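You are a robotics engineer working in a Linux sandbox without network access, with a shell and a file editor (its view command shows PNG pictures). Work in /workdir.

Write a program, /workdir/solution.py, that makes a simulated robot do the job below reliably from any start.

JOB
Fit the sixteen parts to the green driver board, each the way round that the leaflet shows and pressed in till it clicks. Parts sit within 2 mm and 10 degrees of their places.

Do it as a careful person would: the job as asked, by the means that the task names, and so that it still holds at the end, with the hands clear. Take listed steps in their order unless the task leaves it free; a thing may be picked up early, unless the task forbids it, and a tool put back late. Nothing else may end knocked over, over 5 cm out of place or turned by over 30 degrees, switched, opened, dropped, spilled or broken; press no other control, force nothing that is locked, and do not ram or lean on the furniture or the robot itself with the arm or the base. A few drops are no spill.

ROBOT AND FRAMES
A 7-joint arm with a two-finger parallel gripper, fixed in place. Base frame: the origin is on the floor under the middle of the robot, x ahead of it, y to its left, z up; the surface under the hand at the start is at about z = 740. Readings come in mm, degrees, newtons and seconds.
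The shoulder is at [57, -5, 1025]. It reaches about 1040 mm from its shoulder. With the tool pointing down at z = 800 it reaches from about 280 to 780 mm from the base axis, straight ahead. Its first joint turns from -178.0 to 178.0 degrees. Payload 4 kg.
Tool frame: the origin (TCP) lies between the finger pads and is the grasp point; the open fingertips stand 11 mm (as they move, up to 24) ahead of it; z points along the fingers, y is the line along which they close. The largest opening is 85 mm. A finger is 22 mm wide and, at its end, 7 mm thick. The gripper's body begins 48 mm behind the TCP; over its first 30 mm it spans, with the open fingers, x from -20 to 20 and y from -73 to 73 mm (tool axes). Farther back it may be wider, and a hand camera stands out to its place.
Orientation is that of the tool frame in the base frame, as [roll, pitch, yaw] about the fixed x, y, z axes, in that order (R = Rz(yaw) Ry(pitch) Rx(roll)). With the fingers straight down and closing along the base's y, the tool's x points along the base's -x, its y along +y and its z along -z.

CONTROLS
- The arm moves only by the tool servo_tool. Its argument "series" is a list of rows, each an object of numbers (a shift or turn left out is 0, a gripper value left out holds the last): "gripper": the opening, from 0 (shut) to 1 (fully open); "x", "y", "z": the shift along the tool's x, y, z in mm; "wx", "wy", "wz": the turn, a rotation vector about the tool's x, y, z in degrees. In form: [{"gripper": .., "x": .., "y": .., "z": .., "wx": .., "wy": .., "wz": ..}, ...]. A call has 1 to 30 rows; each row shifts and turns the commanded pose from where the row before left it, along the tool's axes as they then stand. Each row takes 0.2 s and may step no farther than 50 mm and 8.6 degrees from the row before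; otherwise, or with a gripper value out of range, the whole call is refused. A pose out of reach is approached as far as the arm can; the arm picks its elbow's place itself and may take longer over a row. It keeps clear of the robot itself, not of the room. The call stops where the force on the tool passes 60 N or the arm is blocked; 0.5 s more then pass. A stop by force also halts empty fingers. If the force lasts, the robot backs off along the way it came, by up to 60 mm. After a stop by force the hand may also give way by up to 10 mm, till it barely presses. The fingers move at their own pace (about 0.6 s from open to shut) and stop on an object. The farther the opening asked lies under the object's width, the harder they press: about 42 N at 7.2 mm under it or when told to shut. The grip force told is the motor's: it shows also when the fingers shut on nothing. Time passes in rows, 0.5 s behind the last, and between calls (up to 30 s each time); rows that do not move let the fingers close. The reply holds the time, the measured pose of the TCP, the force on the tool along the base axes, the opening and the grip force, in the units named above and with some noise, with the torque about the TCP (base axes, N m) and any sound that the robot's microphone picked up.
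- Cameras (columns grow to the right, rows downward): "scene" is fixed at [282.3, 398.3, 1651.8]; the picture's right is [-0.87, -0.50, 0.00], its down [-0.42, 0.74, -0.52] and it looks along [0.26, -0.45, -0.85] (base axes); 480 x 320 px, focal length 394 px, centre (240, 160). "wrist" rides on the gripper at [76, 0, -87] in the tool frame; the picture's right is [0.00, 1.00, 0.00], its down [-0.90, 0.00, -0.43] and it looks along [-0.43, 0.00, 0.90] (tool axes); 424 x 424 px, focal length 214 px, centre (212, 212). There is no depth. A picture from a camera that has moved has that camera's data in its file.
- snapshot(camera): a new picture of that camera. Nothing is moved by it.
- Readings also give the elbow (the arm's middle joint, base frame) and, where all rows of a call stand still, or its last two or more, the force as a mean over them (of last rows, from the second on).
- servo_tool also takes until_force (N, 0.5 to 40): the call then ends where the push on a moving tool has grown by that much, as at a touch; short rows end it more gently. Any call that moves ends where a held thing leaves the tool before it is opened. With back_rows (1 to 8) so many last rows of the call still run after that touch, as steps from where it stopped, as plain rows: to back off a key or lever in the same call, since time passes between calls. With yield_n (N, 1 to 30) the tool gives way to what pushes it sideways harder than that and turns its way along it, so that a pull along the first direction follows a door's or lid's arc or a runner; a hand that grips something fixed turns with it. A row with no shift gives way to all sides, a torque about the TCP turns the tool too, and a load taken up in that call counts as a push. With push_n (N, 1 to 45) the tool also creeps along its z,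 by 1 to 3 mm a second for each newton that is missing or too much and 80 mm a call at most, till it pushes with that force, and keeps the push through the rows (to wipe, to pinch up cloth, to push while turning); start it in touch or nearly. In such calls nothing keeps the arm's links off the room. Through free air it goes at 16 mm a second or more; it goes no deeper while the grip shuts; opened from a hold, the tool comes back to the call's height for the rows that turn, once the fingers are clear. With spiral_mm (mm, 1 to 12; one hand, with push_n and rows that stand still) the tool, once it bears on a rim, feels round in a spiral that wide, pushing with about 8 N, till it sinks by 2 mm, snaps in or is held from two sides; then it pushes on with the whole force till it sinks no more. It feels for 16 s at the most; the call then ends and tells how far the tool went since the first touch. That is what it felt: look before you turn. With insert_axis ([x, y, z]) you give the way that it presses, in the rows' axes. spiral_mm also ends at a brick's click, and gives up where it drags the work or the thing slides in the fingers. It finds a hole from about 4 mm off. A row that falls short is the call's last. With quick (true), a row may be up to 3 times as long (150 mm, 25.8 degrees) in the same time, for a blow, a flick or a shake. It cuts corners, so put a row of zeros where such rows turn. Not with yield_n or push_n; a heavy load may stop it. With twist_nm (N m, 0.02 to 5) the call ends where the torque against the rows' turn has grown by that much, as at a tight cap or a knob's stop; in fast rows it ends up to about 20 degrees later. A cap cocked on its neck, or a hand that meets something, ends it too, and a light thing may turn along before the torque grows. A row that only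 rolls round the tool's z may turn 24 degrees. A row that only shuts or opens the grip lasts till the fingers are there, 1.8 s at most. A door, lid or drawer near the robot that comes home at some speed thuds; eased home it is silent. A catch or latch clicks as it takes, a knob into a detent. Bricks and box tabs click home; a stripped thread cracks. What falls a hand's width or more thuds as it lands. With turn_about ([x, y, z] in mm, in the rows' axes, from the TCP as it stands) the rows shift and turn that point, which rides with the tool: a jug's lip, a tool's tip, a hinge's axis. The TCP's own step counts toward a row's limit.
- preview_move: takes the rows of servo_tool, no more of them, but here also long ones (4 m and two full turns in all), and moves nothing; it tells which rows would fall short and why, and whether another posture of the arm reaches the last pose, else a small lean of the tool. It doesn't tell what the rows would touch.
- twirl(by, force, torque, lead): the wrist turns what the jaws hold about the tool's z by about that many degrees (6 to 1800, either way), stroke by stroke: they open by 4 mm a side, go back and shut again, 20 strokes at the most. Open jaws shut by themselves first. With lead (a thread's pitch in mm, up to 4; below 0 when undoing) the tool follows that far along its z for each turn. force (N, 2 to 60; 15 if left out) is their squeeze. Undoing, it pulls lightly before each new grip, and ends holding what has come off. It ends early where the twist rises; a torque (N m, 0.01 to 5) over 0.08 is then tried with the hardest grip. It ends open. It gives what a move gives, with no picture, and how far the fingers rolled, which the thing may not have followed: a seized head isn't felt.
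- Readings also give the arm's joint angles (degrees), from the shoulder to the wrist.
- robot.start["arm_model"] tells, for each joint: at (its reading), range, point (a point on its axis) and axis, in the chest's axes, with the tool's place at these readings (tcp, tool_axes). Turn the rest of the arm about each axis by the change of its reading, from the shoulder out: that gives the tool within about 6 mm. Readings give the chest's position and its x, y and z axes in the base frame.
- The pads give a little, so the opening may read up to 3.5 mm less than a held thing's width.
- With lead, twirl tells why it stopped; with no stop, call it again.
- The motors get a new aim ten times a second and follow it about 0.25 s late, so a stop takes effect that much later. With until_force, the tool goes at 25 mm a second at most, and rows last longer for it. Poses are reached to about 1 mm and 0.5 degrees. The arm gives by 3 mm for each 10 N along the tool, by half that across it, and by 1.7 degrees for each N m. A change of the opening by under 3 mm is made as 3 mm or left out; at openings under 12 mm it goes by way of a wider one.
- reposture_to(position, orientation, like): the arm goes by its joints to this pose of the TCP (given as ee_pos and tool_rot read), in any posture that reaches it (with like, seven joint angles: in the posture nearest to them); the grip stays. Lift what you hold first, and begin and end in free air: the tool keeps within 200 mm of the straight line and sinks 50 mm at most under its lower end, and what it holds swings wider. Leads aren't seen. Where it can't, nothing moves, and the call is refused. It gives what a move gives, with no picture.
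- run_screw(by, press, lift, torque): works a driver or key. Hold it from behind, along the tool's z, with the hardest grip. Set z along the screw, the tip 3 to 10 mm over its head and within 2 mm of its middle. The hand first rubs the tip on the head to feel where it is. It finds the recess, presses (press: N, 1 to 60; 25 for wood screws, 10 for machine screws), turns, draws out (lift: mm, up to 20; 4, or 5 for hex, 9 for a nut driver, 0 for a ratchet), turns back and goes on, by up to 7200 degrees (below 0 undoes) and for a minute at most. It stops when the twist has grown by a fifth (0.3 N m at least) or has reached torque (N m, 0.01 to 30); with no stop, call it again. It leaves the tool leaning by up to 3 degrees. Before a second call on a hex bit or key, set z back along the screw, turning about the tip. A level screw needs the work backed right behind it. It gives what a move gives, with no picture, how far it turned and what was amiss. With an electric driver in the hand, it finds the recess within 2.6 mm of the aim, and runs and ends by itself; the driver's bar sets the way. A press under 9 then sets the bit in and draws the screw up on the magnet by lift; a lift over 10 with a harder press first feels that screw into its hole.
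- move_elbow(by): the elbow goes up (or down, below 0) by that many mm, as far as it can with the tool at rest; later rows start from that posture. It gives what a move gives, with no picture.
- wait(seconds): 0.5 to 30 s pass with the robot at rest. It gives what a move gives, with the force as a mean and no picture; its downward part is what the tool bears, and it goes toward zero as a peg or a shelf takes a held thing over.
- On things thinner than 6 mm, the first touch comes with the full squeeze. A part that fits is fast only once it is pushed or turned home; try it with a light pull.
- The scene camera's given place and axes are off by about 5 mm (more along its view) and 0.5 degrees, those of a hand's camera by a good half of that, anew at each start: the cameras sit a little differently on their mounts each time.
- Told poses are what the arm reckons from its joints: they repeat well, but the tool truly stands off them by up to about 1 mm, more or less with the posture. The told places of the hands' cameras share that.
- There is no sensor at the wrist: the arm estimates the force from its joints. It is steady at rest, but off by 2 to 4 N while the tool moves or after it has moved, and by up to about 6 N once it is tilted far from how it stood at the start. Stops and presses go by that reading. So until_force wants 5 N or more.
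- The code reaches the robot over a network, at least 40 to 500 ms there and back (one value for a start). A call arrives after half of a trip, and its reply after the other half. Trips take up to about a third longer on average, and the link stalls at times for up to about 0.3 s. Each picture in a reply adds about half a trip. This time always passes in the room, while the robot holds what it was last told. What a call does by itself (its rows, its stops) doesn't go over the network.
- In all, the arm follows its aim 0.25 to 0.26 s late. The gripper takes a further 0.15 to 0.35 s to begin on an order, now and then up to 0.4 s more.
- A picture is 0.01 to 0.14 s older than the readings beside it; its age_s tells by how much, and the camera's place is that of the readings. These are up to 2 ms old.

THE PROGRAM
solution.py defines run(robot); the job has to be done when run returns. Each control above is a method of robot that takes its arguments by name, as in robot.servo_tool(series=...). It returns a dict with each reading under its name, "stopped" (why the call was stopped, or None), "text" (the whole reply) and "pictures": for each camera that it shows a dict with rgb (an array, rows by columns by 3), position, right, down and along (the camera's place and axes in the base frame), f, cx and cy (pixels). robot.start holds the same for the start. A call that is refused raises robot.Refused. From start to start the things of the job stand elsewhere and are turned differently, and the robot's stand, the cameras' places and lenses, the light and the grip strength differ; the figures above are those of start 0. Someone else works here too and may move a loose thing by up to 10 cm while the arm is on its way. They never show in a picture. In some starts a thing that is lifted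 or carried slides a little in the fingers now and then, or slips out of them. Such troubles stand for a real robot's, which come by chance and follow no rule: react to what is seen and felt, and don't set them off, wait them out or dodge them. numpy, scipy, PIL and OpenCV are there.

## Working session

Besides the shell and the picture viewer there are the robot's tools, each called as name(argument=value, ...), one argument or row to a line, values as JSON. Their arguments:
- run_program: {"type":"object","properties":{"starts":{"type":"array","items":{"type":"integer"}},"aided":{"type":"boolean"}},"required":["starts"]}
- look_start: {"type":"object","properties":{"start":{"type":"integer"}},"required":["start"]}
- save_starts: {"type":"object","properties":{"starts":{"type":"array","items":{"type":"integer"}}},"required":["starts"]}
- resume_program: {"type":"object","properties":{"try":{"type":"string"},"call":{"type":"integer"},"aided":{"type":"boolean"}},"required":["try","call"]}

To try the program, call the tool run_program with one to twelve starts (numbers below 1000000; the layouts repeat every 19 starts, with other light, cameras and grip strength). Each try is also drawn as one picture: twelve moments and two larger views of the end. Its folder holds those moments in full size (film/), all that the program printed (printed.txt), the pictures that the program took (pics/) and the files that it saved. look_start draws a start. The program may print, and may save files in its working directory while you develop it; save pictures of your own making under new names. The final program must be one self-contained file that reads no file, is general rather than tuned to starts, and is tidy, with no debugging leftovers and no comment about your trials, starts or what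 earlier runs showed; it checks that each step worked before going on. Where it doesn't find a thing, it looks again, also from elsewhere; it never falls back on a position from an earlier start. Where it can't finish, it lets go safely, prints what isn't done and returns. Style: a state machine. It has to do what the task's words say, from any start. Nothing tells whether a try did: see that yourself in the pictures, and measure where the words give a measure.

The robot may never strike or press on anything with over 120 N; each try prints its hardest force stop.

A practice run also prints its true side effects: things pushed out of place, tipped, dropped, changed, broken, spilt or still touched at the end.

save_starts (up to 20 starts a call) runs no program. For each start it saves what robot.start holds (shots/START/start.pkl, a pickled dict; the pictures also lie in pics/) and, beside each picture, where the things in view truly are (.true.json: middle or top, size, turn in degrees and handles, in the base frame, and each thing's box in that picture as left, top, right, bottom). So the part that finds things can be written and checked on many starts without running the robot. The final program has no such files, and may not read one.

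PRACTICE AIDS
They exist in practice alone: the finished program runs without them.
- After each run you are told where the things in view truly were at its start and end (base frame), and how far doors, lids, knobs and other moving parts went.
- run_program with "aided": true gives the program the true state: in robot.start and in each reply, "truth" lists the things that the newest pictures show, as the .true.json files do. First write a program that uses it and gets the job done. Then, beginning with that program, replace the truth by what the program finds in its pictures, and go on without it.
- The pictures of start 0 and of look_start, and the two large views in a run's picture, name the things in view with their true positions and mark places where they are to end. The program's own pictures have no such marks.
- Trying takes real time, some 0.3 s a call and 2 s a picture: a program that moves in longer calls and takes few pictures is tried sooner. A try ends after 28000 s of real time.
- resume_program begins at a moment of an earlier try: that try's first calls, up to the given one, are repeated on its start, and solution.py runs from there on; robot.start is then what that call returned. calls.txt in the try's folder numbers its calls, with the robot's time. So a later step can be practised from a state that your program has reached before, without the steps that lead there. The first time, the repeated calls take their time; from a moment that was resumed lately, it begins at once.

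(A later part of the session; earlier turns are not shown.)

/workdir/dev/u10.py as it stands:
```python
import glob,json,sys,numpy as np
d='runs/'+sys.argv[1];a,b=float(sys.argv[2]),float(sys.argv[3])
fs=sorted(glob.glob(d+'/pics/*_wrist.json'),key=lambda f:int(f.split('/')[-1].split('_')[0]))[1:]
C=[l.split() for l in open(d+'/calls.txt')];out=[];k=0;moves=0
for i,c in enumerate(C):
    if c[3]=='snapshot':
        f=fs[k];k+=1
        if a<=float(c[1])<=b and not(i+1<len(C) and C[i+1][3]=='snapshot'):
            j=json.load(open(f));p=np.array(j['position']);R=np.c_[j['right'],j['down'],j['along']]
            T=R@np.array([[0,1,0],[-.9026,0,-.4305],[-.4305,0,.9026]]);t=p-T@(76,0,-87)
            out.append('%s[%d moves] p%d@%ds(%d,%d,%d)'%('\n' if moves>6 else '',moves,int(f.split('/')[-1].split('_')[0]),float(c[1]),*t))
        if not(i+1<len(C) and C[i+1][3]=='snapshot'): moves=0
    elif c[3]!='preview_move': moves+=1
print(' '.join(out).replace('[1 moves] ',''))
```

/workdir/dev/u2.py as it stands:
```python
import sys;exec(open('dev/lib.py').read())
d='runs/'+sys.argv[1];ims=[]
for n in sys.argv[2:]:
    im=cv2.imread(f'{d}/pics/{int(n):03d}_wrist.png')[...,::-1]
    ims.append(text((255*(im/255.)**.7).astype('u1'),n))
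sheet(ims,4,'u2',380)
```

View /workdir/runs/039_start117/film.png

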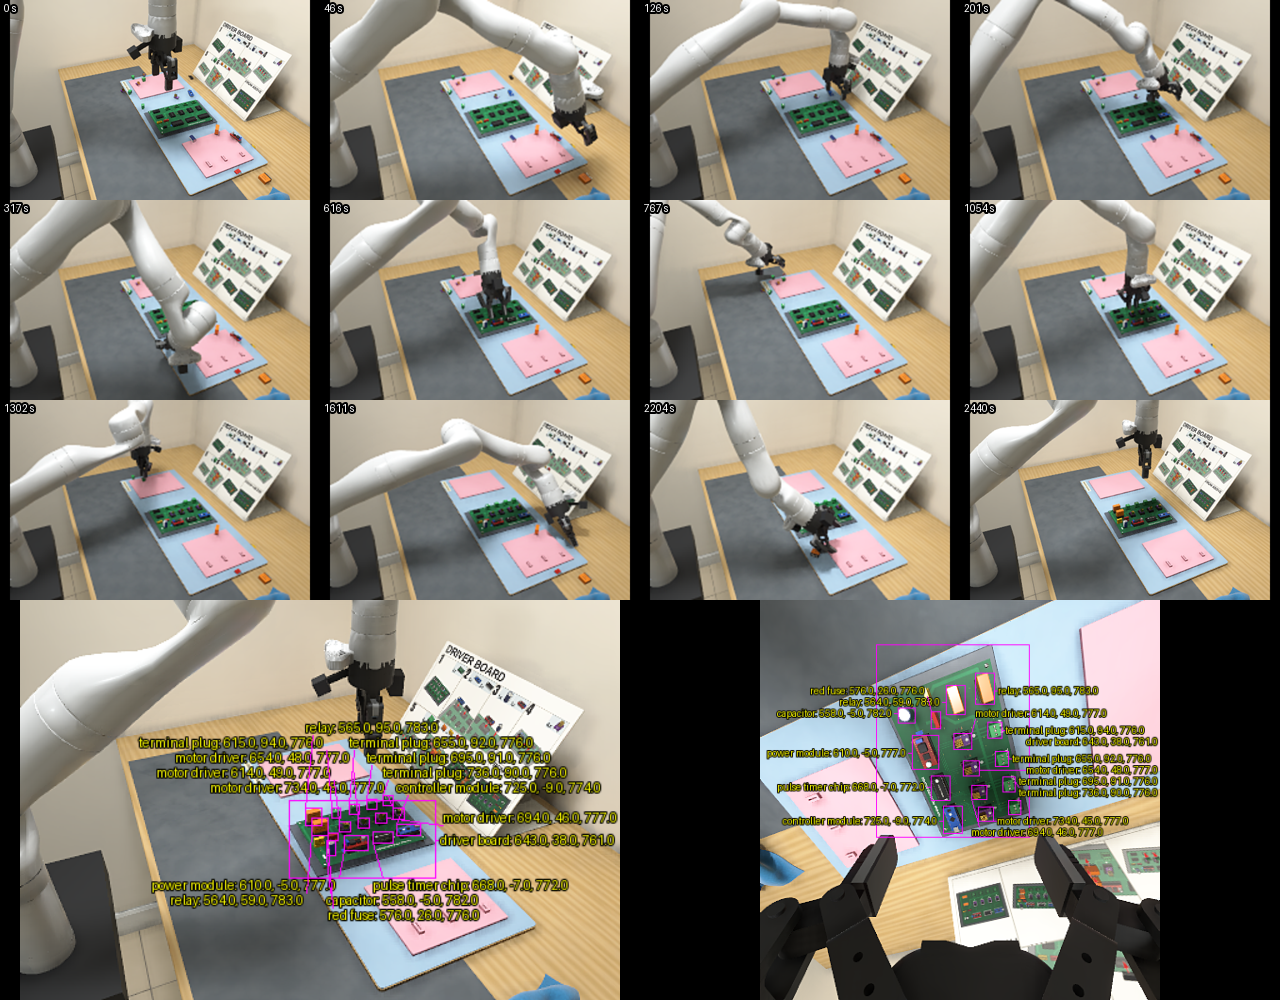

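```bash
cd /workdir; python3 dev/u10.py 039_start117 190 520; cat src/c_things.py; cat src/g_parts.py
```

```text
[15 moves] p141@193s(723,-9,819) p144@199s(760,29,827) [2 moves] p151@212s(764,22,823) 
[8 moves] p163@235s(723,-8,838) p167@240s(888,323,830) [2 moves] p171@251s(871,309,834) p175@255s(872,370,834) [2 moves] p180@268s(866,349,840) [2 moves] p184@281s(867,275,847) p189@289s(806,376,823) p193@294s(836,313,780) 
[7 moves] p203@309s(836,314,792) p206@317s(534,-119,787) [6 moves] p215@330s(549,-63,819) p219@337s(589,-66,826) p223@345s(626,-117,805) p226@350s(591,-98,822) p231@358s(605,-71,805) p235@368s(546,-80,796) 
[7 moves] p244@380s(546,-80,807) p248@386s(666,-23,829) p251@390s(666,-24,804) 
[14 moves] p268@421s(665,-24,811) p272@428s(712,-103,813) p276@432s(646,-170,822) [2 moves] p281@446s(670,-54,818) p284@452s(686,-63,805) p287@458s(691,-109,805) p291@467s(693,-88,805) p296@477s(628,-103,802) 
[8 moves] p306@492s(627,-102,811) p310@498s(560,13,827) p314@502s(563,11,801) p317@505s(563,11,801)
# --------------------------------------------------------------------------- the parts and the board
#
# A part's origin lies at its pin tips, and its axes are those of the board when it is fitted as the leaflet shows.
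# The board's x runs to the right and its y up in the leaflet's view from above; z = 0 is the top of the sockets.

def pair(make):
    return [solid for side in (1, -1) for solid in make(side)]


def header(length, row, reach, count):
    """The two pin rows under a module, along x."""
    return pair(lambda s: [Solid("black", length, (s * row - 1.27, s * row + 1.27), (6, 8.5)),
                           Solid("gold", reach, (s * row - 0.35, s * row + 0.35), (0, 10.6), pins=(count, 0.8))])


def fuse(colour):
    return [Solid(colour, 9.4, 1.75, (6.1, 17.6)), Solid(colour, 9.4, 2.4, (17.6, 19)),
            Solid("metal", 7.3, 0.35, (0, 6.1), pins=(2, 5.2))]


SHAPES = {kind: Shape(solids) for kind, solids in {
    "controller": [Solid("blue", 21.7, 9, (8.4, 10.1)), *header(18.65, 7.6, 16.7, 14),
                   Solid("metal", (-23.8, -14.4), 4, (10.1, 13.8)), Solid("black", 4.75, 4.75, (10.1, 11.2), "diamond"),
                   Solid("white", (8, 12.1), 1.85, (10.1, 12.1)), Solid("black", (15.15, 18.85), 2.75, (10.1, 11.3))],
    "chip": [Solid("black", 17.8, 6.9, (6, 10.2)), Solid("white", (-16.1, -10.9), 2.6, (9.8, 10.6), "round"),
             Solid("metal", (-7.2, 14.2), 1.1, (9.8, 10.5), pins=(11, 1.3)),
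             *pair(lambda s: [Solid("metal", 16.7, (s * 7.7, s * 8.1), (0, 6), pins=(14, 0.9)),
                              Solid("metal", 17.1, (s * 6.9, s * 8.1), (5.4, 8.6), pins=(14, 1.4))])],
    "capacitor": [Solid("navy", 7.8, 7.8, (6, 29.6), "round"), Solid("metal", 6.4, 6.4, (28, 29.8), "round"),
                  Solid("white", (-4.8, 8.1), 6.45, (6.1, 29.55), "round"), Solid("white", (3.8, 7.5), 2.8, (28, 29.9)),
                  Solid("metal", 4.1, 0.45, (0, 6), pins=(2, 0.7))],
    "power module": [Solid("maroon", 21.15, 10.15, (8.5, 10.35)), *header(18.65, 8.8, 16.8, 14),
                     Solid("metal", (-20.05, -12.05), 4, (10.35, 20), "round"), Solid("black", (-10.5, -1.3), 4.4, (10.35, 14.2)),
                     Solid("black", (1, 13.05), 5.8, (10.35, 17)), Solid("blue", (14.8, 19.6), 4.65, (10.35, 20.1))],
    "driver": [Solid("purple", 7.55, 10.05, (8.45, 10.25)), Solid("gold", 4.7, (-0.45, 9.35), (10.25, 20.6)),
               Solid("white", 2.1, (-8.8, -4.6), (10.25, 12.1), "round"),
               *pair(lambda s: [Solid("black", (s * 5.1, s * 7.55), 9.9, (6, 8.45)),
                                Solid("gold", (s * 5.9, s * 6.65), 8.3, (0, 10.6), pins=(8, 0.9))])],
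    "plug": [Solid("green", 7.8, (-7.35, 5.3), (6.1, 19.7)), Solid("green", 6.8, 3.8, (0, 6.1)),
             Solid("black", 6.8, (-7.6, -7.3), (9, 15.9), pins=(3, 3.6)),
             *[Solid("metal", (x - 1.5, x + 1.5), (-3, 0), (18.7, 20.1), "round") for x in (-5, 0, 5)]],
    "relay": [Solid("orange", 14.2, 6.25, (9.2, 31.7)), Solid("black", 14.2, 6.25, (6.2, 9.2)),
              *pair(lambda s: [Solid("metal", 11, (s * 3.65, s * 4.15), (0, 6.2), pins=(4, 2.6))])],
    "yellow fuse": fuse("yellow"),
    "red fuse": fuse("red"),
}.items()}
FUSES = ("yellow fuse", "red fuse")


def twins(kind):
    """The turns of a part after which it looks and fits the same."""
    return [np.eye(3), turn(180 * Z)] if kind in ("relay", *FUSES) else [np.eye(3)]


@functools.cache
def weight_middle(kind):
    solids = SHAPES[kind].solids
    volumes = [np.prod(s.hi - s.lo) * (1 if s.form == "box" and not s.pins else 0.6) for s in solids]
    return np.average([(s.lo + s.hi) / 2 for s in solids], 0, volumes)


def socket_shape(colour, x, y, bar=0.0):
    """An open box of these half sizes, with a bar between its two grooves."""
    solids = [Solid("gold", x - 2.4, y - 2.4, (-6.9, -6.4))]
    for outer, inner, top in ((0, 1.25, 0), (1.25, 2.4, -0.6)):
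        solids += pair(lambda s: [Solid(colour, x - outer, (s * (y - outer), s * (y - inner)), (-6.9, top)),
                                  Solid(colour, (s * (x - outer), s * (x - inner)), y - inner, (-6.9, top))])
    if bar:
        solids.append(Solid(colour, *((x - 2.4, bar) if x > y else (bar, y - 2.4)), (-6.9, 0)))
    return Shape(solids)


class Socket:
    """A place on the board for one kind of part."""

    def __init__(self, kind, x, y, shape):
        self.kind, self.shape = kind, shape
        self.mouth, self.home = Pose(t=(x, y, 0)), Pose(t=(x, y, -6))


SQUARE = np.array([(1, 1, 0), (-1, 1, 0), (-1, -1, 0), (1, -1, 0)])
BOARD_SHAPE = Shape([Solid("grey", (-124, 126), 80, (-24, -13)), Solid("green", (-107, 109), 70, (-13, -7))])
BOARD_UNDERSIDE = np.vstack([*np.linspace((1, 0, -22) + SQUARE * (125, 80, 0),
                                          (1, 0, -22) + np.roll(SQUARE, 1, 0) * (125, 80, 0), 200),
                             *[(1, 0, -24) + corner * (113, 68, 0) + SQUARE * 7 for corner in SQUARE]])
COLUMNS = (-89, -49, -9, 31)
SOCKETS = [
    Socket("controller", -81, 44, socket_shape("black", 21.75, 11.05, 5.65)),
    Socket("chip", -25, 44, socket_shape("black", 20.4, 11.1, 5.65)),
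    Socket("capacitor", 85, 46, socket_shape("black", 7, 3.5)),
    Socket("power module", 33, 44, socket_shape("black", 21.8, 12.45, 6.95)),
    *[Socket("driver", x, -10, socket_shape("black", 9.9, 12.95, 4.45)) for x in COLUMNS],
    *[Socket("plug", x, -54, socket_shape("green", 9.85, 6.8)) for x in COLUMNS],
    Socket("yellow fuse", 95, 14, socket_shape("yellow", 10.2, 3.7)),
    Socket("red fuse", 67, 14, socket_shape("red", 10.2, 3.7)),
    *[Socket("relay", 81, y, socket_shape("black", 13.75, 7.3, 1.95)) for y in (-18, -54)],
]
# --------------------------------------------------------------------------- finding the parts

TONE_LOW, TONE_STEP, TONE_BINS = np.float32([2.6, -1.4, -1.8]), np.float32([0.1, 0.05, 0.05]), (32, 64, 64)
RANDOM = np.random.default_rng(0)

# The regions that a view falls into, and the colours that each can have.
ON_TABLE, IN_ROOM, ON_TRAY, ON_FOAM, ON_BASE, ON_PCB, ON_LABEL = range(7)
PCB, MAT, WOOD, CLOTH = (64, 124, 82), (98, 98, 98), (200, 160, 108), (45, 120, 175)
REGION_COLOURS = [[MAT, WOOD], [MAT, WOOD, CLOTH], [(160, 176, 188)], [(230, 168, 172)], [(95, 96, 100), COLOURS["black"]],
                  [PCB, *(COLOURS[name] for name in ("white", "metal", "grey", "black", "gold"))],
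                  [(200, 190, 160), (120, 114, 98), (70, 68, 62)]]
# Clusters of deviations from the board's green in brightness, paleness and hue: its tracks and shadows, and a plug's top and sides.
PCB_CLUSTERS = [(0.52, (0, 0, 0), (0.04, 0.035, 0.013)), (0.13, (0.11, -0.075, 0.01), (0.07, 0.06, 0.015)),
                (0.27, (-0.08, 0, 0), (0.12, 0.085, 0.024))]
PLUG_CLUSTERS = [(0.6, (0.25, -0.07, -0.095), (0.22, 0.11, 0.035)), (0.3, (-0.42, -0.23, -0.135), (0.3, 0.14, 0.04))]


def tone_bins(tone):
    cell = np.clip(((tone - TONE_LOW) / TONE_STEP).astype("i4"), 0, np.subtract(TONE_BINS, 1))
    return (cell[..., 0] * TONE_BINS[1] + cell[..., 1]) * TONE_BINS[2] + cell[..., 2]


def tone_counts(bins, sigma):
    counts = np.bincount(bins.ravel(), minlength=math.prod(TONE_BINS)).astype("f4")
    return ndimage.gaussian_filter(counts.reshape(TONE_BINS), sigma, truncate=3).ravel()


@functools.cache
def tone_spread(colour):
    """How often a colour shows in each tone: under shade, glare, colour cast and blur with its neighbours."""
    rng, count = np.random.default_rng(0), 60000
    lit = colour * np.exp(rng.normal(-0.03, 0.3, (count, 1)) + rng.normal(0, 0.045, (count, 3)))
    glare = rng.uniform(0, 1, (count, 1)) * rng.choice([20, 130, 220], (count, 1), p=[0.67, 0.25, 0.08])
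    rgb = (lit ** 2.2 + glare ** 2.2) ** (1 / 2.2)
    share = rng.uniform(0, 0.4, (count, 1)) * (rng.random((count, 1)) < 0.25)
    rgb += share * (rng.uniform(20, 200, (count, 1)) * np.exp(rng.normal(0, 0.15, (count, 3))) - rgb)
    return tone_counts(tone_bins(tones(np.clip(rgb + rng.normal(0, 2, (count, 3)), 0, 255))), (0.8, 1.2, 1.2)) / count


def plain_areas(view, pixels):
    """The pixels of smooth areas that are larger than any part."""
    tone = blur(tones(view.rgb), 1)
    slope = sum(cv2.Sobel(tone, cv2.CV_32F, dx, dy, ksize=1, scale=0.5) ** 2 for dx, dy in ((1, 0), (0, 1))).sum(2)
    smooth = slope < max(0.03 ** 2, 5 * np.median(slope))
    _, labels = cv2.connectedComponents(cv2.erode(smooth.astype("u1"), np.ones((3, 3), "u1")), connectivity=4)
    depth = (view.camera.t[2] - TRAY) / np.maximum(-view.rays(pixels)[..., 2], 0.3)
    areas = np.bincount(labels.ravel(), ((depth / view.f) ** 2).ravel())
    return grow((labels > 0) & (areas > 1800)[labels], 1)


def surroundings(tone, region, plain):
    """For each pixel: the tone of the nearest plain ground, how far that can be trusted, and how much brighter than usual it shows."""
    core = ~grow(~plain, 3) & np.isin(region, (ON_TABLE, ON_TRAY, ON_FOAM))
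    if not core.any():
        return tone, 0, 0
    distance, nearest = ndimage.distance_transform_edt(~core, return_indices=True)
    local = (blur(tone * core[..., None], 4) / (blur(core.astype("f4"), 4)[..., None] + 1e-6))[tuple(nearest)]
    trust = np.clip(2 - distance / 30, 0, 1).astype("f4") * (region == region[tuple(nearest)])
    wooden = (region == ON_TABLE) & (local[..., 1] - local[..., 2] > 0.36)
    usual = np.where(wooden, tones(WOOD)[0], tones([colours[0] for colours in REGION_COLOURS])[region, 0])
    return local, trust, trust * np.clip(local[..., 0] - usual, -0.5, 0.7)


def board_tone(view, bare):
    """For each pixel, the tone that the board's green has around it, from the pixels where it is expected to be bare."""
    size = int(35 * view.f / max(view.camera.t[2] - BOARD_TOP, 70)) | 1
    bare = (bare & is_green(tones(blur(view.rgb, 0.8)) - (0, 0.08, 0.06)))[..., None].astype("f4")
    sums = np.dstack([view.rgb * bare, bare])
    sums = cv2.blur(sums, (size, size)) + 0.01 * cv2.blur(sums, (3 * size, 3 * size)) + np.float32([*PCB, 1]) * 1e-4
    return tones(cv2.medianBlur(np.where(bare, view.rgb, sums[..., :3] / sums[..., 3:]).clip(0, 255).astype("u1"), size))


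def density(deviation, clusters):
    """How often, for each bin of tones, these deviations from the board's green occur in a mixture of clusters."""
    deviation = deviation - np.float32(0.42 * Z) * deviation[..., 1:2]
    return sum(share * TONE_STEP.prod() / (15.75 * math.prod(spread))
               * np.exp(-(((deviation - np.float32(mean)) / np.float32(spread)) ** 2).sum(-1) / 2) for share, mean, spread in clusters)


class Evidence:
    """For each pixel of a view and each material, the log odds that it shows that material rather than what should be there.

    The odds are kept as levels of one byte.
    """

    ZERO, SCALE = 128, 50

    def __init__(self, view, ground, board, bodies):
        self.view, whole = view, (0, 0, *view.size)
        tone = tones(view.rgb)
        bins = tone_bins(tone)
        pixels = np.dstack(np.meshgrid(*(np.arange(n) + 0.5 for n in view.size)))
        region = np.where(ground.is_open(view.on_level(pixels, TABLE + 5)) & (view.rays(pixels)[..., 2] < 0), ON_TABLE, IN_ROOM)
        for shape, pose, numbers in ((TRAY_SHAPE, ground.tray, (ON_TRAY, ON_FOAM)), (LABEL_SHAPE, ground.tray, (ON_LABEL, ON_LABEL)),
                                     (BOARD_SHAPE, board, (ON_BASE, ON_PCB))):
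            label = shape.draw(view, pose, whole)[0]
            region = np.where(label < 0, region, np.where(label < FACES, *numbers))
        known, nearest = np.full(bins.shape, -1), np.full(bins.shape, np.inf, "f4")
        for shape, pose in bodies:
            if window := shape.window(view, pose, 1):
                crop = np.s_[window[1]:window[3], window[0]:window[2]]
                label, depth = shape.draw(view, pose, window)
                known[crop] = np.where(depth < nearest[crop], shape.material[label], known[crop])
                nearest[crop] = np.minimum(nearest[crop], depth)
        self.blind, self.hidden_from = grow(np.isfinite(view.fingers), 2), (nearest + 2).astype("f2")
        plain, on_board = plain_areas(view, pixels) & ~self.blind, np.isin(region, (ON_BASE, ON_PCB))
        pcb = board_tone(view, (region == ON_PCB) & ~grow(known >= 0, 2) & ~self.blind)

        expected = 0
        for number, colours in enumerate(REGION_COLOURS):
            spread = np.mean([tone_spread(colour) for colour in colours], 0)
            chosen = bins[(region == number) & ~self.blind & (known < 0) & (plain | (number in (IN_ROOM, ON_BASE)))]
            if len(chosen) > 200 and number != ON_PCB:
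                spread = 0.1 * spread + 0.9 * (tone_counts(chosen, (1.2, 0.8, 0.8)) + 1500 * spread) / (len(chosen) + 1500)
            spread = 0.15 * spread[bins] + density(tone - pcb, PCB_CLUSTERS) if number == ON_PCB else spread[bins]
            expected = expected + blur((region == number).astype("f4"), 2) * spread
        local, trust, gain = surroundings(tone, region, plain)
        deviation = (tone - local) / np.float32([0.11, 0.05, 0.05])
        expected = expected + 0.7 * trust * (0.058 * np.exp(-(deviation ** 2).sum(2) / 2) - expected)

        light, green = pcb[..., 0] - tones(PCB)[0], MATERIALS.index("green")
        lit, shaded = (tone_bins(tone - np.multiply.outer(by, X.astype("f4")))
                       for by in (np.where(on_board, light + 0.45, gain), on_board * (light - 0.2)))
        likely = np.array([0.6 * tone_spread(colour)[lit] + 0.4 * tone_spread(colour)[shaded] for colour in COLOURS.values()])
        likely[green, on_board] = 0.3 * likely[green, on_board] + 0.7 * density((tone - pcb)[on_board], PLUG_CLUSTERS)
        for number in np.unique(known[known >= 0]):
            expected = np.maximum(expected, likely[number] * grow(known == number, 1))
        anything = likely.mean(0) + 1e-9
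        odds = np.log((0.87 * likely + (0.03 * anything + 0.1 * expected)) / (0.9 * expected + 0.1 * anything))

        # A colour that the board's sockets and base share with a part does not speak against that part.
        # Nor does the mat's colour, between edges, speak against black, which takes it on under glare.
< truncated lines 237-247 >
...(levels, sigma) for levels in self.levels])
        return self.softened[sigma]

    @classmethod
    def odds(cls, levels):
        return (levels - np.float32(cls.ZERO)) / cls.SCALE


def sphere(count):
    z, bearing = 1 - (2 * np.arange(count) + 1) / count, np.arange(count) * math.pi * (3 - math.sqrt(5))
    return np.c_[np.sqrt(1 - z * z) * np.cos(bearing), np.sqrt(1 - z * z) * np.sin(bearing), z]


SIGHT_LINES, SKIN_POINTS = sphere(200), 360


@functools.cache
def skin(kind):
    """For each line of sight: points on the part's visible surface, their materials and the area that they cover."""
    shape, points, materials, areas = SHAPES[kind], [], [], []
    for line in SIGHT_LINES:
        lens = Lens(Pose(swing(Z, -line), shape.middle + 300 * line), 300 * 28 / shape.radius, (56, 56))
        label, depth = shape.draw(lens, Pose(), (0, 0, 56, 56))
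        rows, columns = np.nonzero(label >= 0)
        chosen = (np.arange(SKIN_POINTS) * 0.618034 % 1 * len(rows)).astype(int)
        areas.append(len(rows) * (shape.radius / 28) ** 2)
        rows, columns = rows[chosen], columns[chosen]
        points.append(lens.camera.t + lens.rays(np.c_[columns, rows] + 0.5) * depth[rows, columns, None] - shape.middle)
        materials.append(shape.material[label[rows, columns]])
    return np.array(points, "f4").transpose(0, 2, 1), np.array(materials, "i4"), np.array(areas)


def support(kind, evidences, axes, middles, sigma, count):
    """The log odds, times mm^2 and as a mean over the views, for the part with these axes and middles."""
    points, materials, areas = skin(kind)
    totals = []
    for evidence in evidences:
        view = evidence.view
        line = (np.einsum("nij,ni->nj", axes, view.camera.t - middles) @ SIGHT_LINES.T).argmax(1)
        q = (view.camera.R.T @ axes).astype("f4") @ points[line, :, :count]
        q += ((middles - view.camera.t) @ view.camera.R).astype("f4")[..., None]
        scale = np.float32(view.f) / np.maximum(q[:, 2], 1)
        u, v = (np.clip((q[:, i] * scale + np.float32(view.centre[i])).astype("i4"), 0, view.size[i] - 1) for i in (0, 1))
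        pixels = v * view.size[0] + u
        levels = evidence.soft(sigma).take(materials[line, :count] * evidence.blind.size + pixels)
        levels[q[:, 2] > evidence.hidden_from.take(pixels)] = evidence.ZERO
        totals.append(evidence.odds(levels.mean(1)) * areas[line])
    return np.average(np.sort(totals, 0), 0, [0.4] + [1] * (len(totals) - 1))


@functools.cache
def rests(kind):
    """The directions, in the part's frame, that can point down while it rests on a level ground."""
    shape, downs = SHAPES[kind], []
    for plane in sorted(shape.hull.equations, key=lambda e: -(e[:3] @ shape.middle + e[3])):
        foot = shape.middle - (plane[:3] @ shape.middle + plane[3]) * plane[:3]
        if (shape.hull.equations @ np.append(foot, 1)).max() < 0.6 and all(angle_between(plane[:3], d) > 30 for d in downs):
            downs.append(plane[:3])
    return np.array(downs)


CUBE_TURNS = Rotation.create_group("O").as_matrix()
BARREL_TURNS = [turn(roll * Z) @ flip for roll in range(0, 360, 30) for flip in (np.eye(3), turn(180 * X))]

# The stages of a climb: poses kept, step in mm and in degrees, blur of the evidence, points on the part.
ROUGH_CLIMB = ((200, 4, 6, 2.5, 40), (50, 3, 9, 2.5, 55), (24, 2, 8, 1.2, 89), (12, 1.2, 5, 1.2, 89))
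FINE_CLIMB = ((99, 1.2, 4, 1.2, 89), (28, 0.8, 4, 0.6, 144), (20, 0.4, 2, 0.6, 144))


def strain(kind, axes, middles, relief):
    """The share of their support that poses lose by floating, sinking in or not resting on a face."""
    if relief is None:
        return np.zeros(len(axes))
    shape = SHAPES[kind]
    tips = (shape.tips - shape.middle) @ axes.transpose(0, 2, 1) + middles[:, None]
    floor = relief.under(tips)
    level = np.ptp(floor, axis=1) < 1
    gap = np.abs((tips[..., 2] - floor).min(1))
    lean = np.degrees(np.arccos(np.minimum(-axes[:, 2] @ rests(kind).T, 1).max(1)))
    if kind == "capacitor":
        lean = np.minimum(lean, np.degrees(np.arcsin(np.minimum(np.abs(axes[:, 2, 2]), 1))))
    cores = middles + axes @ (weight_middle(kind) - shape.middle)
    buried = np.clip(relief.under(cores) - cores[:, 2], 0, 6)
    floating = np.where(level, 0.02, 0.008) * np.clip(gap - 0.7, 0, 5)
    return floating + np.where(level, 0.008, 0.001) * np.clip(lean - 1, 0, 15) + 0.25 * buried


def climb(kind, evidences, relief, axes, middles, stages):
    """Random hill climbing on many poses at once. Gives the distinct ones, the best first, with their scores."""
    for parents, shift, angle, sigma, count in stages:
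        axes, middles = axes[:parents], middles[:parents]
        for _ in range(2):
            children = 5 + 150 // len(axes)
            noise = RANDOM.normal(size=(len(axes), children, 6)) * (np.arange(children) > 0)[:, None]
            noise[:, ::2, 2:5] *= 0.2
            turns = Rotation.from_rotvec(noise[..., 3:].reshape(-1, 3) * angle, degrees=True).as_matrix()
            tried_axes = turns @ np.repeat(axes, children, 0)
            tried_middles = (middles[:, None] + noise[..., :3] * shift).reshape(-1, 3)
            scores = support(kind, evidences, tried_axes, tried_middles, sigma, count)
            scores -= np.maximum(scores, skin(kind)[2].mean()) * strain(kind, tried_axes, tried_middles, relief)
            best = scores.reshape(-1, children).argmax(1) + children * np.arange(len(axes))
            best = best[np.argsort(-scores[best])]
            axes, middles, scores = tried_axes[best], tried_middles[best], scores[best]
        likeness = np.max([np.einsum("aij,bij->ab", axes, axes @ twin) for twin in twins(kind)], 0)
        alike = np.triu(likeness > 1 + 2 * math.cos(math.radians(14)), 1).any(0)
        axes, middles, scores = axes[~alike], middles[~alike], scores[~alike]
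    return axes, middles, scores


def settled(kind, axes, middles, relief):
    """The middles at which parts with these axes touch the relief."""
    tips = (SHAPES[kind].tips - SHAPES[kind].middle) @ axes.transpose(0, 2, 1) + middles[:, None]
    return middles - np.clip(relief.clearance(tips), -30, 30)[:, None] * Z


def search(kind, evidences, place, relief):
    """Likely axes and middles of this kind of part near a place, the best first, with their scores."""
    axes = np.array([turn(yaw * Z) @ swing(down, -Z) for down in rests(kind) for yaw in range(0, 360, 24)])
    middles = settled(kind, axes, np.tile(place, (len(axes), 1)), relief)
    return climb(kind, evidences, relief, axes, middles, ROUGH_CLIMB)


def locate(kind, evidences, earlier, relief, others):
    """Searches around a part's earlier pose, tries the best poses every way round and fits them. Gives sightings, the best first."""
    shape, views = SHAPES[kind], [evidence.view for evidence in evidences]
    axes, middles, _ = search(kind, evidences, earlier @ shape.middle, relief)
    axes, middles = np.vstack([axes, earlier.R[None]]), np.vstack([middles, earlier @ shape.middle])
    turns = BARREL_TURNS if kind == "capacitor" else CUBE_TURNS
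    turned, core = (axes[:2, None] @ turns).reshape(-1, 3, 3), weight_middle(kind)
    places = np.repeat(middles[:2] + axes[:2] @ (core - shape.middle), len(turns), 0) - turned @ (core - shape.middle)
    axes, middles = np.vstack([axes, turned]), np.vstack([middles, (places + settled(kind, turned, places, relief)) / 2])
    axes, middles, scores = climb(kind, evidences, relief, axes, middles, FINE_CLIMB)
    area = skin(kind)[2].mean()
    poses = [Pose(R, t - R @ shape.middle) for R, t, score in zip(axes, middles, scores)
             if score >= scores[0] - 0.2 * max(scores[0], area)]

    def fitted(poses, softs, known=()):
        new = [Sighting(kind, *refine(kind, views, pose, others, softs), evidences, relief) for pose in poses]
        sightings = sorted([*known, *new], key=lambda s: -s.rating)
        return [s for i, s in enumerate(sightings) if not any(s.matches(other) for other in sightings[:i])]

    faint = scores[0] < 0.5 * area
    sightings = fitted([earlier, *poses[:20 if faint else 9]], (2.6, 2, 1.6, 1.1, 0.8)[0 if faint else 2:])
    for _ in range(2):
        best = sightings[0]
        flips = [best.pose @ Pose(turn(180 * axis), core) @ Pose(t=-core) for axis in (X, Y, Z)]
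        sightings = fitted(flips, (1.6, 1.1, 0.8), sightings)
        if sightings[0].matches(best):
            break
    return fitted([s.pose for s in sightings[:3]], (1.4, 1.0, 0.8, 0.7, 0.7))


class Sighting:
    """A part as the pictures show it: its pose, how well that is known and how well it fits."""

    def __init__(self, kind, pose, information, misfit, evidences, relief):
        self.kind, self.pose, self.information, self.misfit = kind, pose, information, misfit
        self.shape, self.middle, self.views = SHAPES[kind], pose @ SHAPES[kind].middle, [e.view for e in evidences]
        self.support = float(support(kind, evidences, pose.R[None], self.middle[None], 0.6, SKIN_POINTS)[0])
        self.scale = max(self.support, skin(kind)[2].mean())
        unrest = strain(kind, pose.R[None], self.middle[None], relief)[0]
        self.rating = self.support + self.scale * (math.log(0.2 / (misfit + 0.03)) / 4 - unrest / 2)

    def stands_out(self):
        """The share of the part's pixels whose colours are rare in its surroundings."""
        shares = [0.0]
        for view in self.views:
            if window := self.shape.window(view, self.pose, 9):
                crop = np.s_[window[1]:window[3], window[0]:window[2]]
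                body, clear = self.shape.draw(view, self.pose, window)[0] >= 0, np.isinf(view.fingers[crop])
                tone = tones(blur(view.rgb[crop], 0.7)) / np.float32([0.14, 0.07, 0.07])
                inner, outer = (tone[mask & clear][::3] for mask in (body, grow(body, 8) & ~grow(body, 3)))
                if min(len(inner), len(outer)) > 10:
                    shares.append(((spatial.distance.cdist(inner, outer) < 1).mean(1) < 0.04).mean())
        return sum(shares) / max(len(shares) - 1, 1)

    def is_real(self):
        misfit, strength = 1 if self.information is None else self.misfit, self.support / skin(self.kind)[2].mean()
        needed = [rarity for most, least, rarity in ((0.25, -0.3, 0.8), (0.3, 0.03, 0.28), (math.inf, 0.1, 0.42))
                  if misfit < most and strength > least]
        return bool(needed) and self.stands_out() > min(needed)

    def overlaps(self, other):
        return any((a.shape.hull.equations @ np.append(a.pose.inv() @ b.middle, 1)).max() < 2
                   for a, b in ((self, other), (other, self)))

    def matches(self, other, angle=14):
        return min(self.pose.angle_to(other.pose @ Pose(twin)) for twin in twins(self.kind)) < angle


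def refine(kind, views, pose, others=(), softs=(1.6, 1.2, 0.9, 0.7, 0.7), prior=None, wary=False):
    """Fits the part's faces to the views. Gives the pose, its information matrix and the misfit.

    prior is a pose and its information matrix, for twists about that pose's origin.
    """
    for soft in softs:
        matrix, vector, misfits = np.diag([0.3] * 3 + [60.0] * 3), np.zeros(6), []
        if prior:
            matrix = matrix + prior[1]
            vector += prior[1] @ twist_to(pose, prior[0])
        for view in views:
            if patch := patch_of(view, SHAPES[kind], pose, others, soft, stiffness=1 + 3 * soft ** 2):
                a, b = patch.equations(wary)
                matrix, vector = matrix + a, vector + b
                misfits.append(patch.misfit)
        pose = pose.nudged(np.linalg.solve(matrix, vector))
    return pose, matrix, float(np.mean(misfits or [9]))


def lead(sightings):
    """By what share the best sighting beats the next one that lies another way round."""
    best = sightings[0]
    return min([(best.rating - s.rating) / best.scale for s in sightings if not s.matches(best, 25)], default=1)


def in_hand(kind, view, hold, others, jarred):
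    """How a part that was gripped at hold sits between the pads now. It may have slid down, or have been jarred by a push."""
    tool, pose = view.tool, view.tool @ hold
    shift, angle = (0.6, 4) if jarred else (0.3, 1.2)
    spread = np.linalg.inv(information(tool @ Pose(t=(0, 0, pad_tip(view.gap) - 4)), pose.t, (shift, 0.3, shift), (1, angle, 1)))
    sliding = np.r_[1.2 * (Z - tool.R[2, 1] * tool.R[:, 1]), 0, 0, 0]
    rolling = lever(pose @ SHAPES[kind].middle, pose.t) @ np.r_[0, 0, 0, pose.R[:, 2]] * 0.15 * (kind == "capacitor")
    prior = (pose, np.linalg.inv(spread + np.outer(sliding, sliding) + np.outer(rolling, rolling)))
    return tool.inv() @ refine(kind, [view], pose, others, (1.6, 1.2, 0.9, 0.7, 0.7, 0.7), prior, wary=True)[0]


@functools.cache
def main_materials(kind):
    shares = np.bincount(skin(kind)[1].ravel()) / skin(kind)[1].size
    return np.nonzero(shares > 0.1)[0]


def showing(evidences, place, count):
    """The nearest views that show this place."""
    found = []
    for evidence in evidences:
        uv, depth = evidence.view.project(place)
        if depth > 40 and ((uv > 8) & (uv + 8 < evidence.view.size)).all() and not evidence.blind[int(uv[1]), int(uv[0])]:
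            found.append((np.linalg.norm(place - evidence.view.camera.t), evidence))
    return [evidence for _, evidence in sorted(found, key=lambda f: f[0])[:count]]


def spot_parts(evidences, wanted, ground, relief, is_new):
    """Rough sightings of the wanted kinds of part (a count for each) that are not yet explained in the views."""
    field = np.dstack([FIELD, relief.under(FIELD) + 6])
    projections = [evidence.view.project(field) for evidence in evidences]
    weights = [sample((~e.blind).astype("f4"), uv) * (depth > 40) * (200 / np.maximum(depth, 150)) ** 3
               for e, (uv, depth) in zip(evidences, projections)]
    options = []
    for kind, count in wanted.items():
        odds = sum(weight * sample(blur(e.odds(e.levels[main_materials(kind)].max(0)), 2.5), uv)
                   for e, (uv, _), weight in zip(evidences, projections, weights))
        odds = np.where(ground.open & (sum(weights) > 0.05), odds / (sum(weights) + 0.05), -9).astype("f4")
        peaks = np.argwhere((odds == cv2.dilate(odds, np.ones((7, 7), "u1"))) & (odds > -0.7))
        for cell in sorted(map(tuple, peaks), key=lambda cell: -odds[cell])[:count + 5]:
            if near := showing(evidences, field[cell], 3):
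                axes, middles, _ = search(kind, near, field[cell], relief)
                options.append(Sighting(kind, Pose(axes[0], middles[0] - axes[0] @ SHAPES[kind].middle), None, 0.17, near, relief))
    found = []
    for option in sorted(options, key=lambda s: -s.support):
        room = sum(s.kind == option.kind for s in found) < wanted[option.kind]
        if room and is_new(option) and not any(map(option.overlaps, found)) and option.is_real():
            found.append(option)
    return found
```

```bash
cd /workdir; python3 dev/u2.py 039_start117 167 171 175 180 184 189 193 203 215 219 223 226 231 235 244 251
```

```text
(no output)
```

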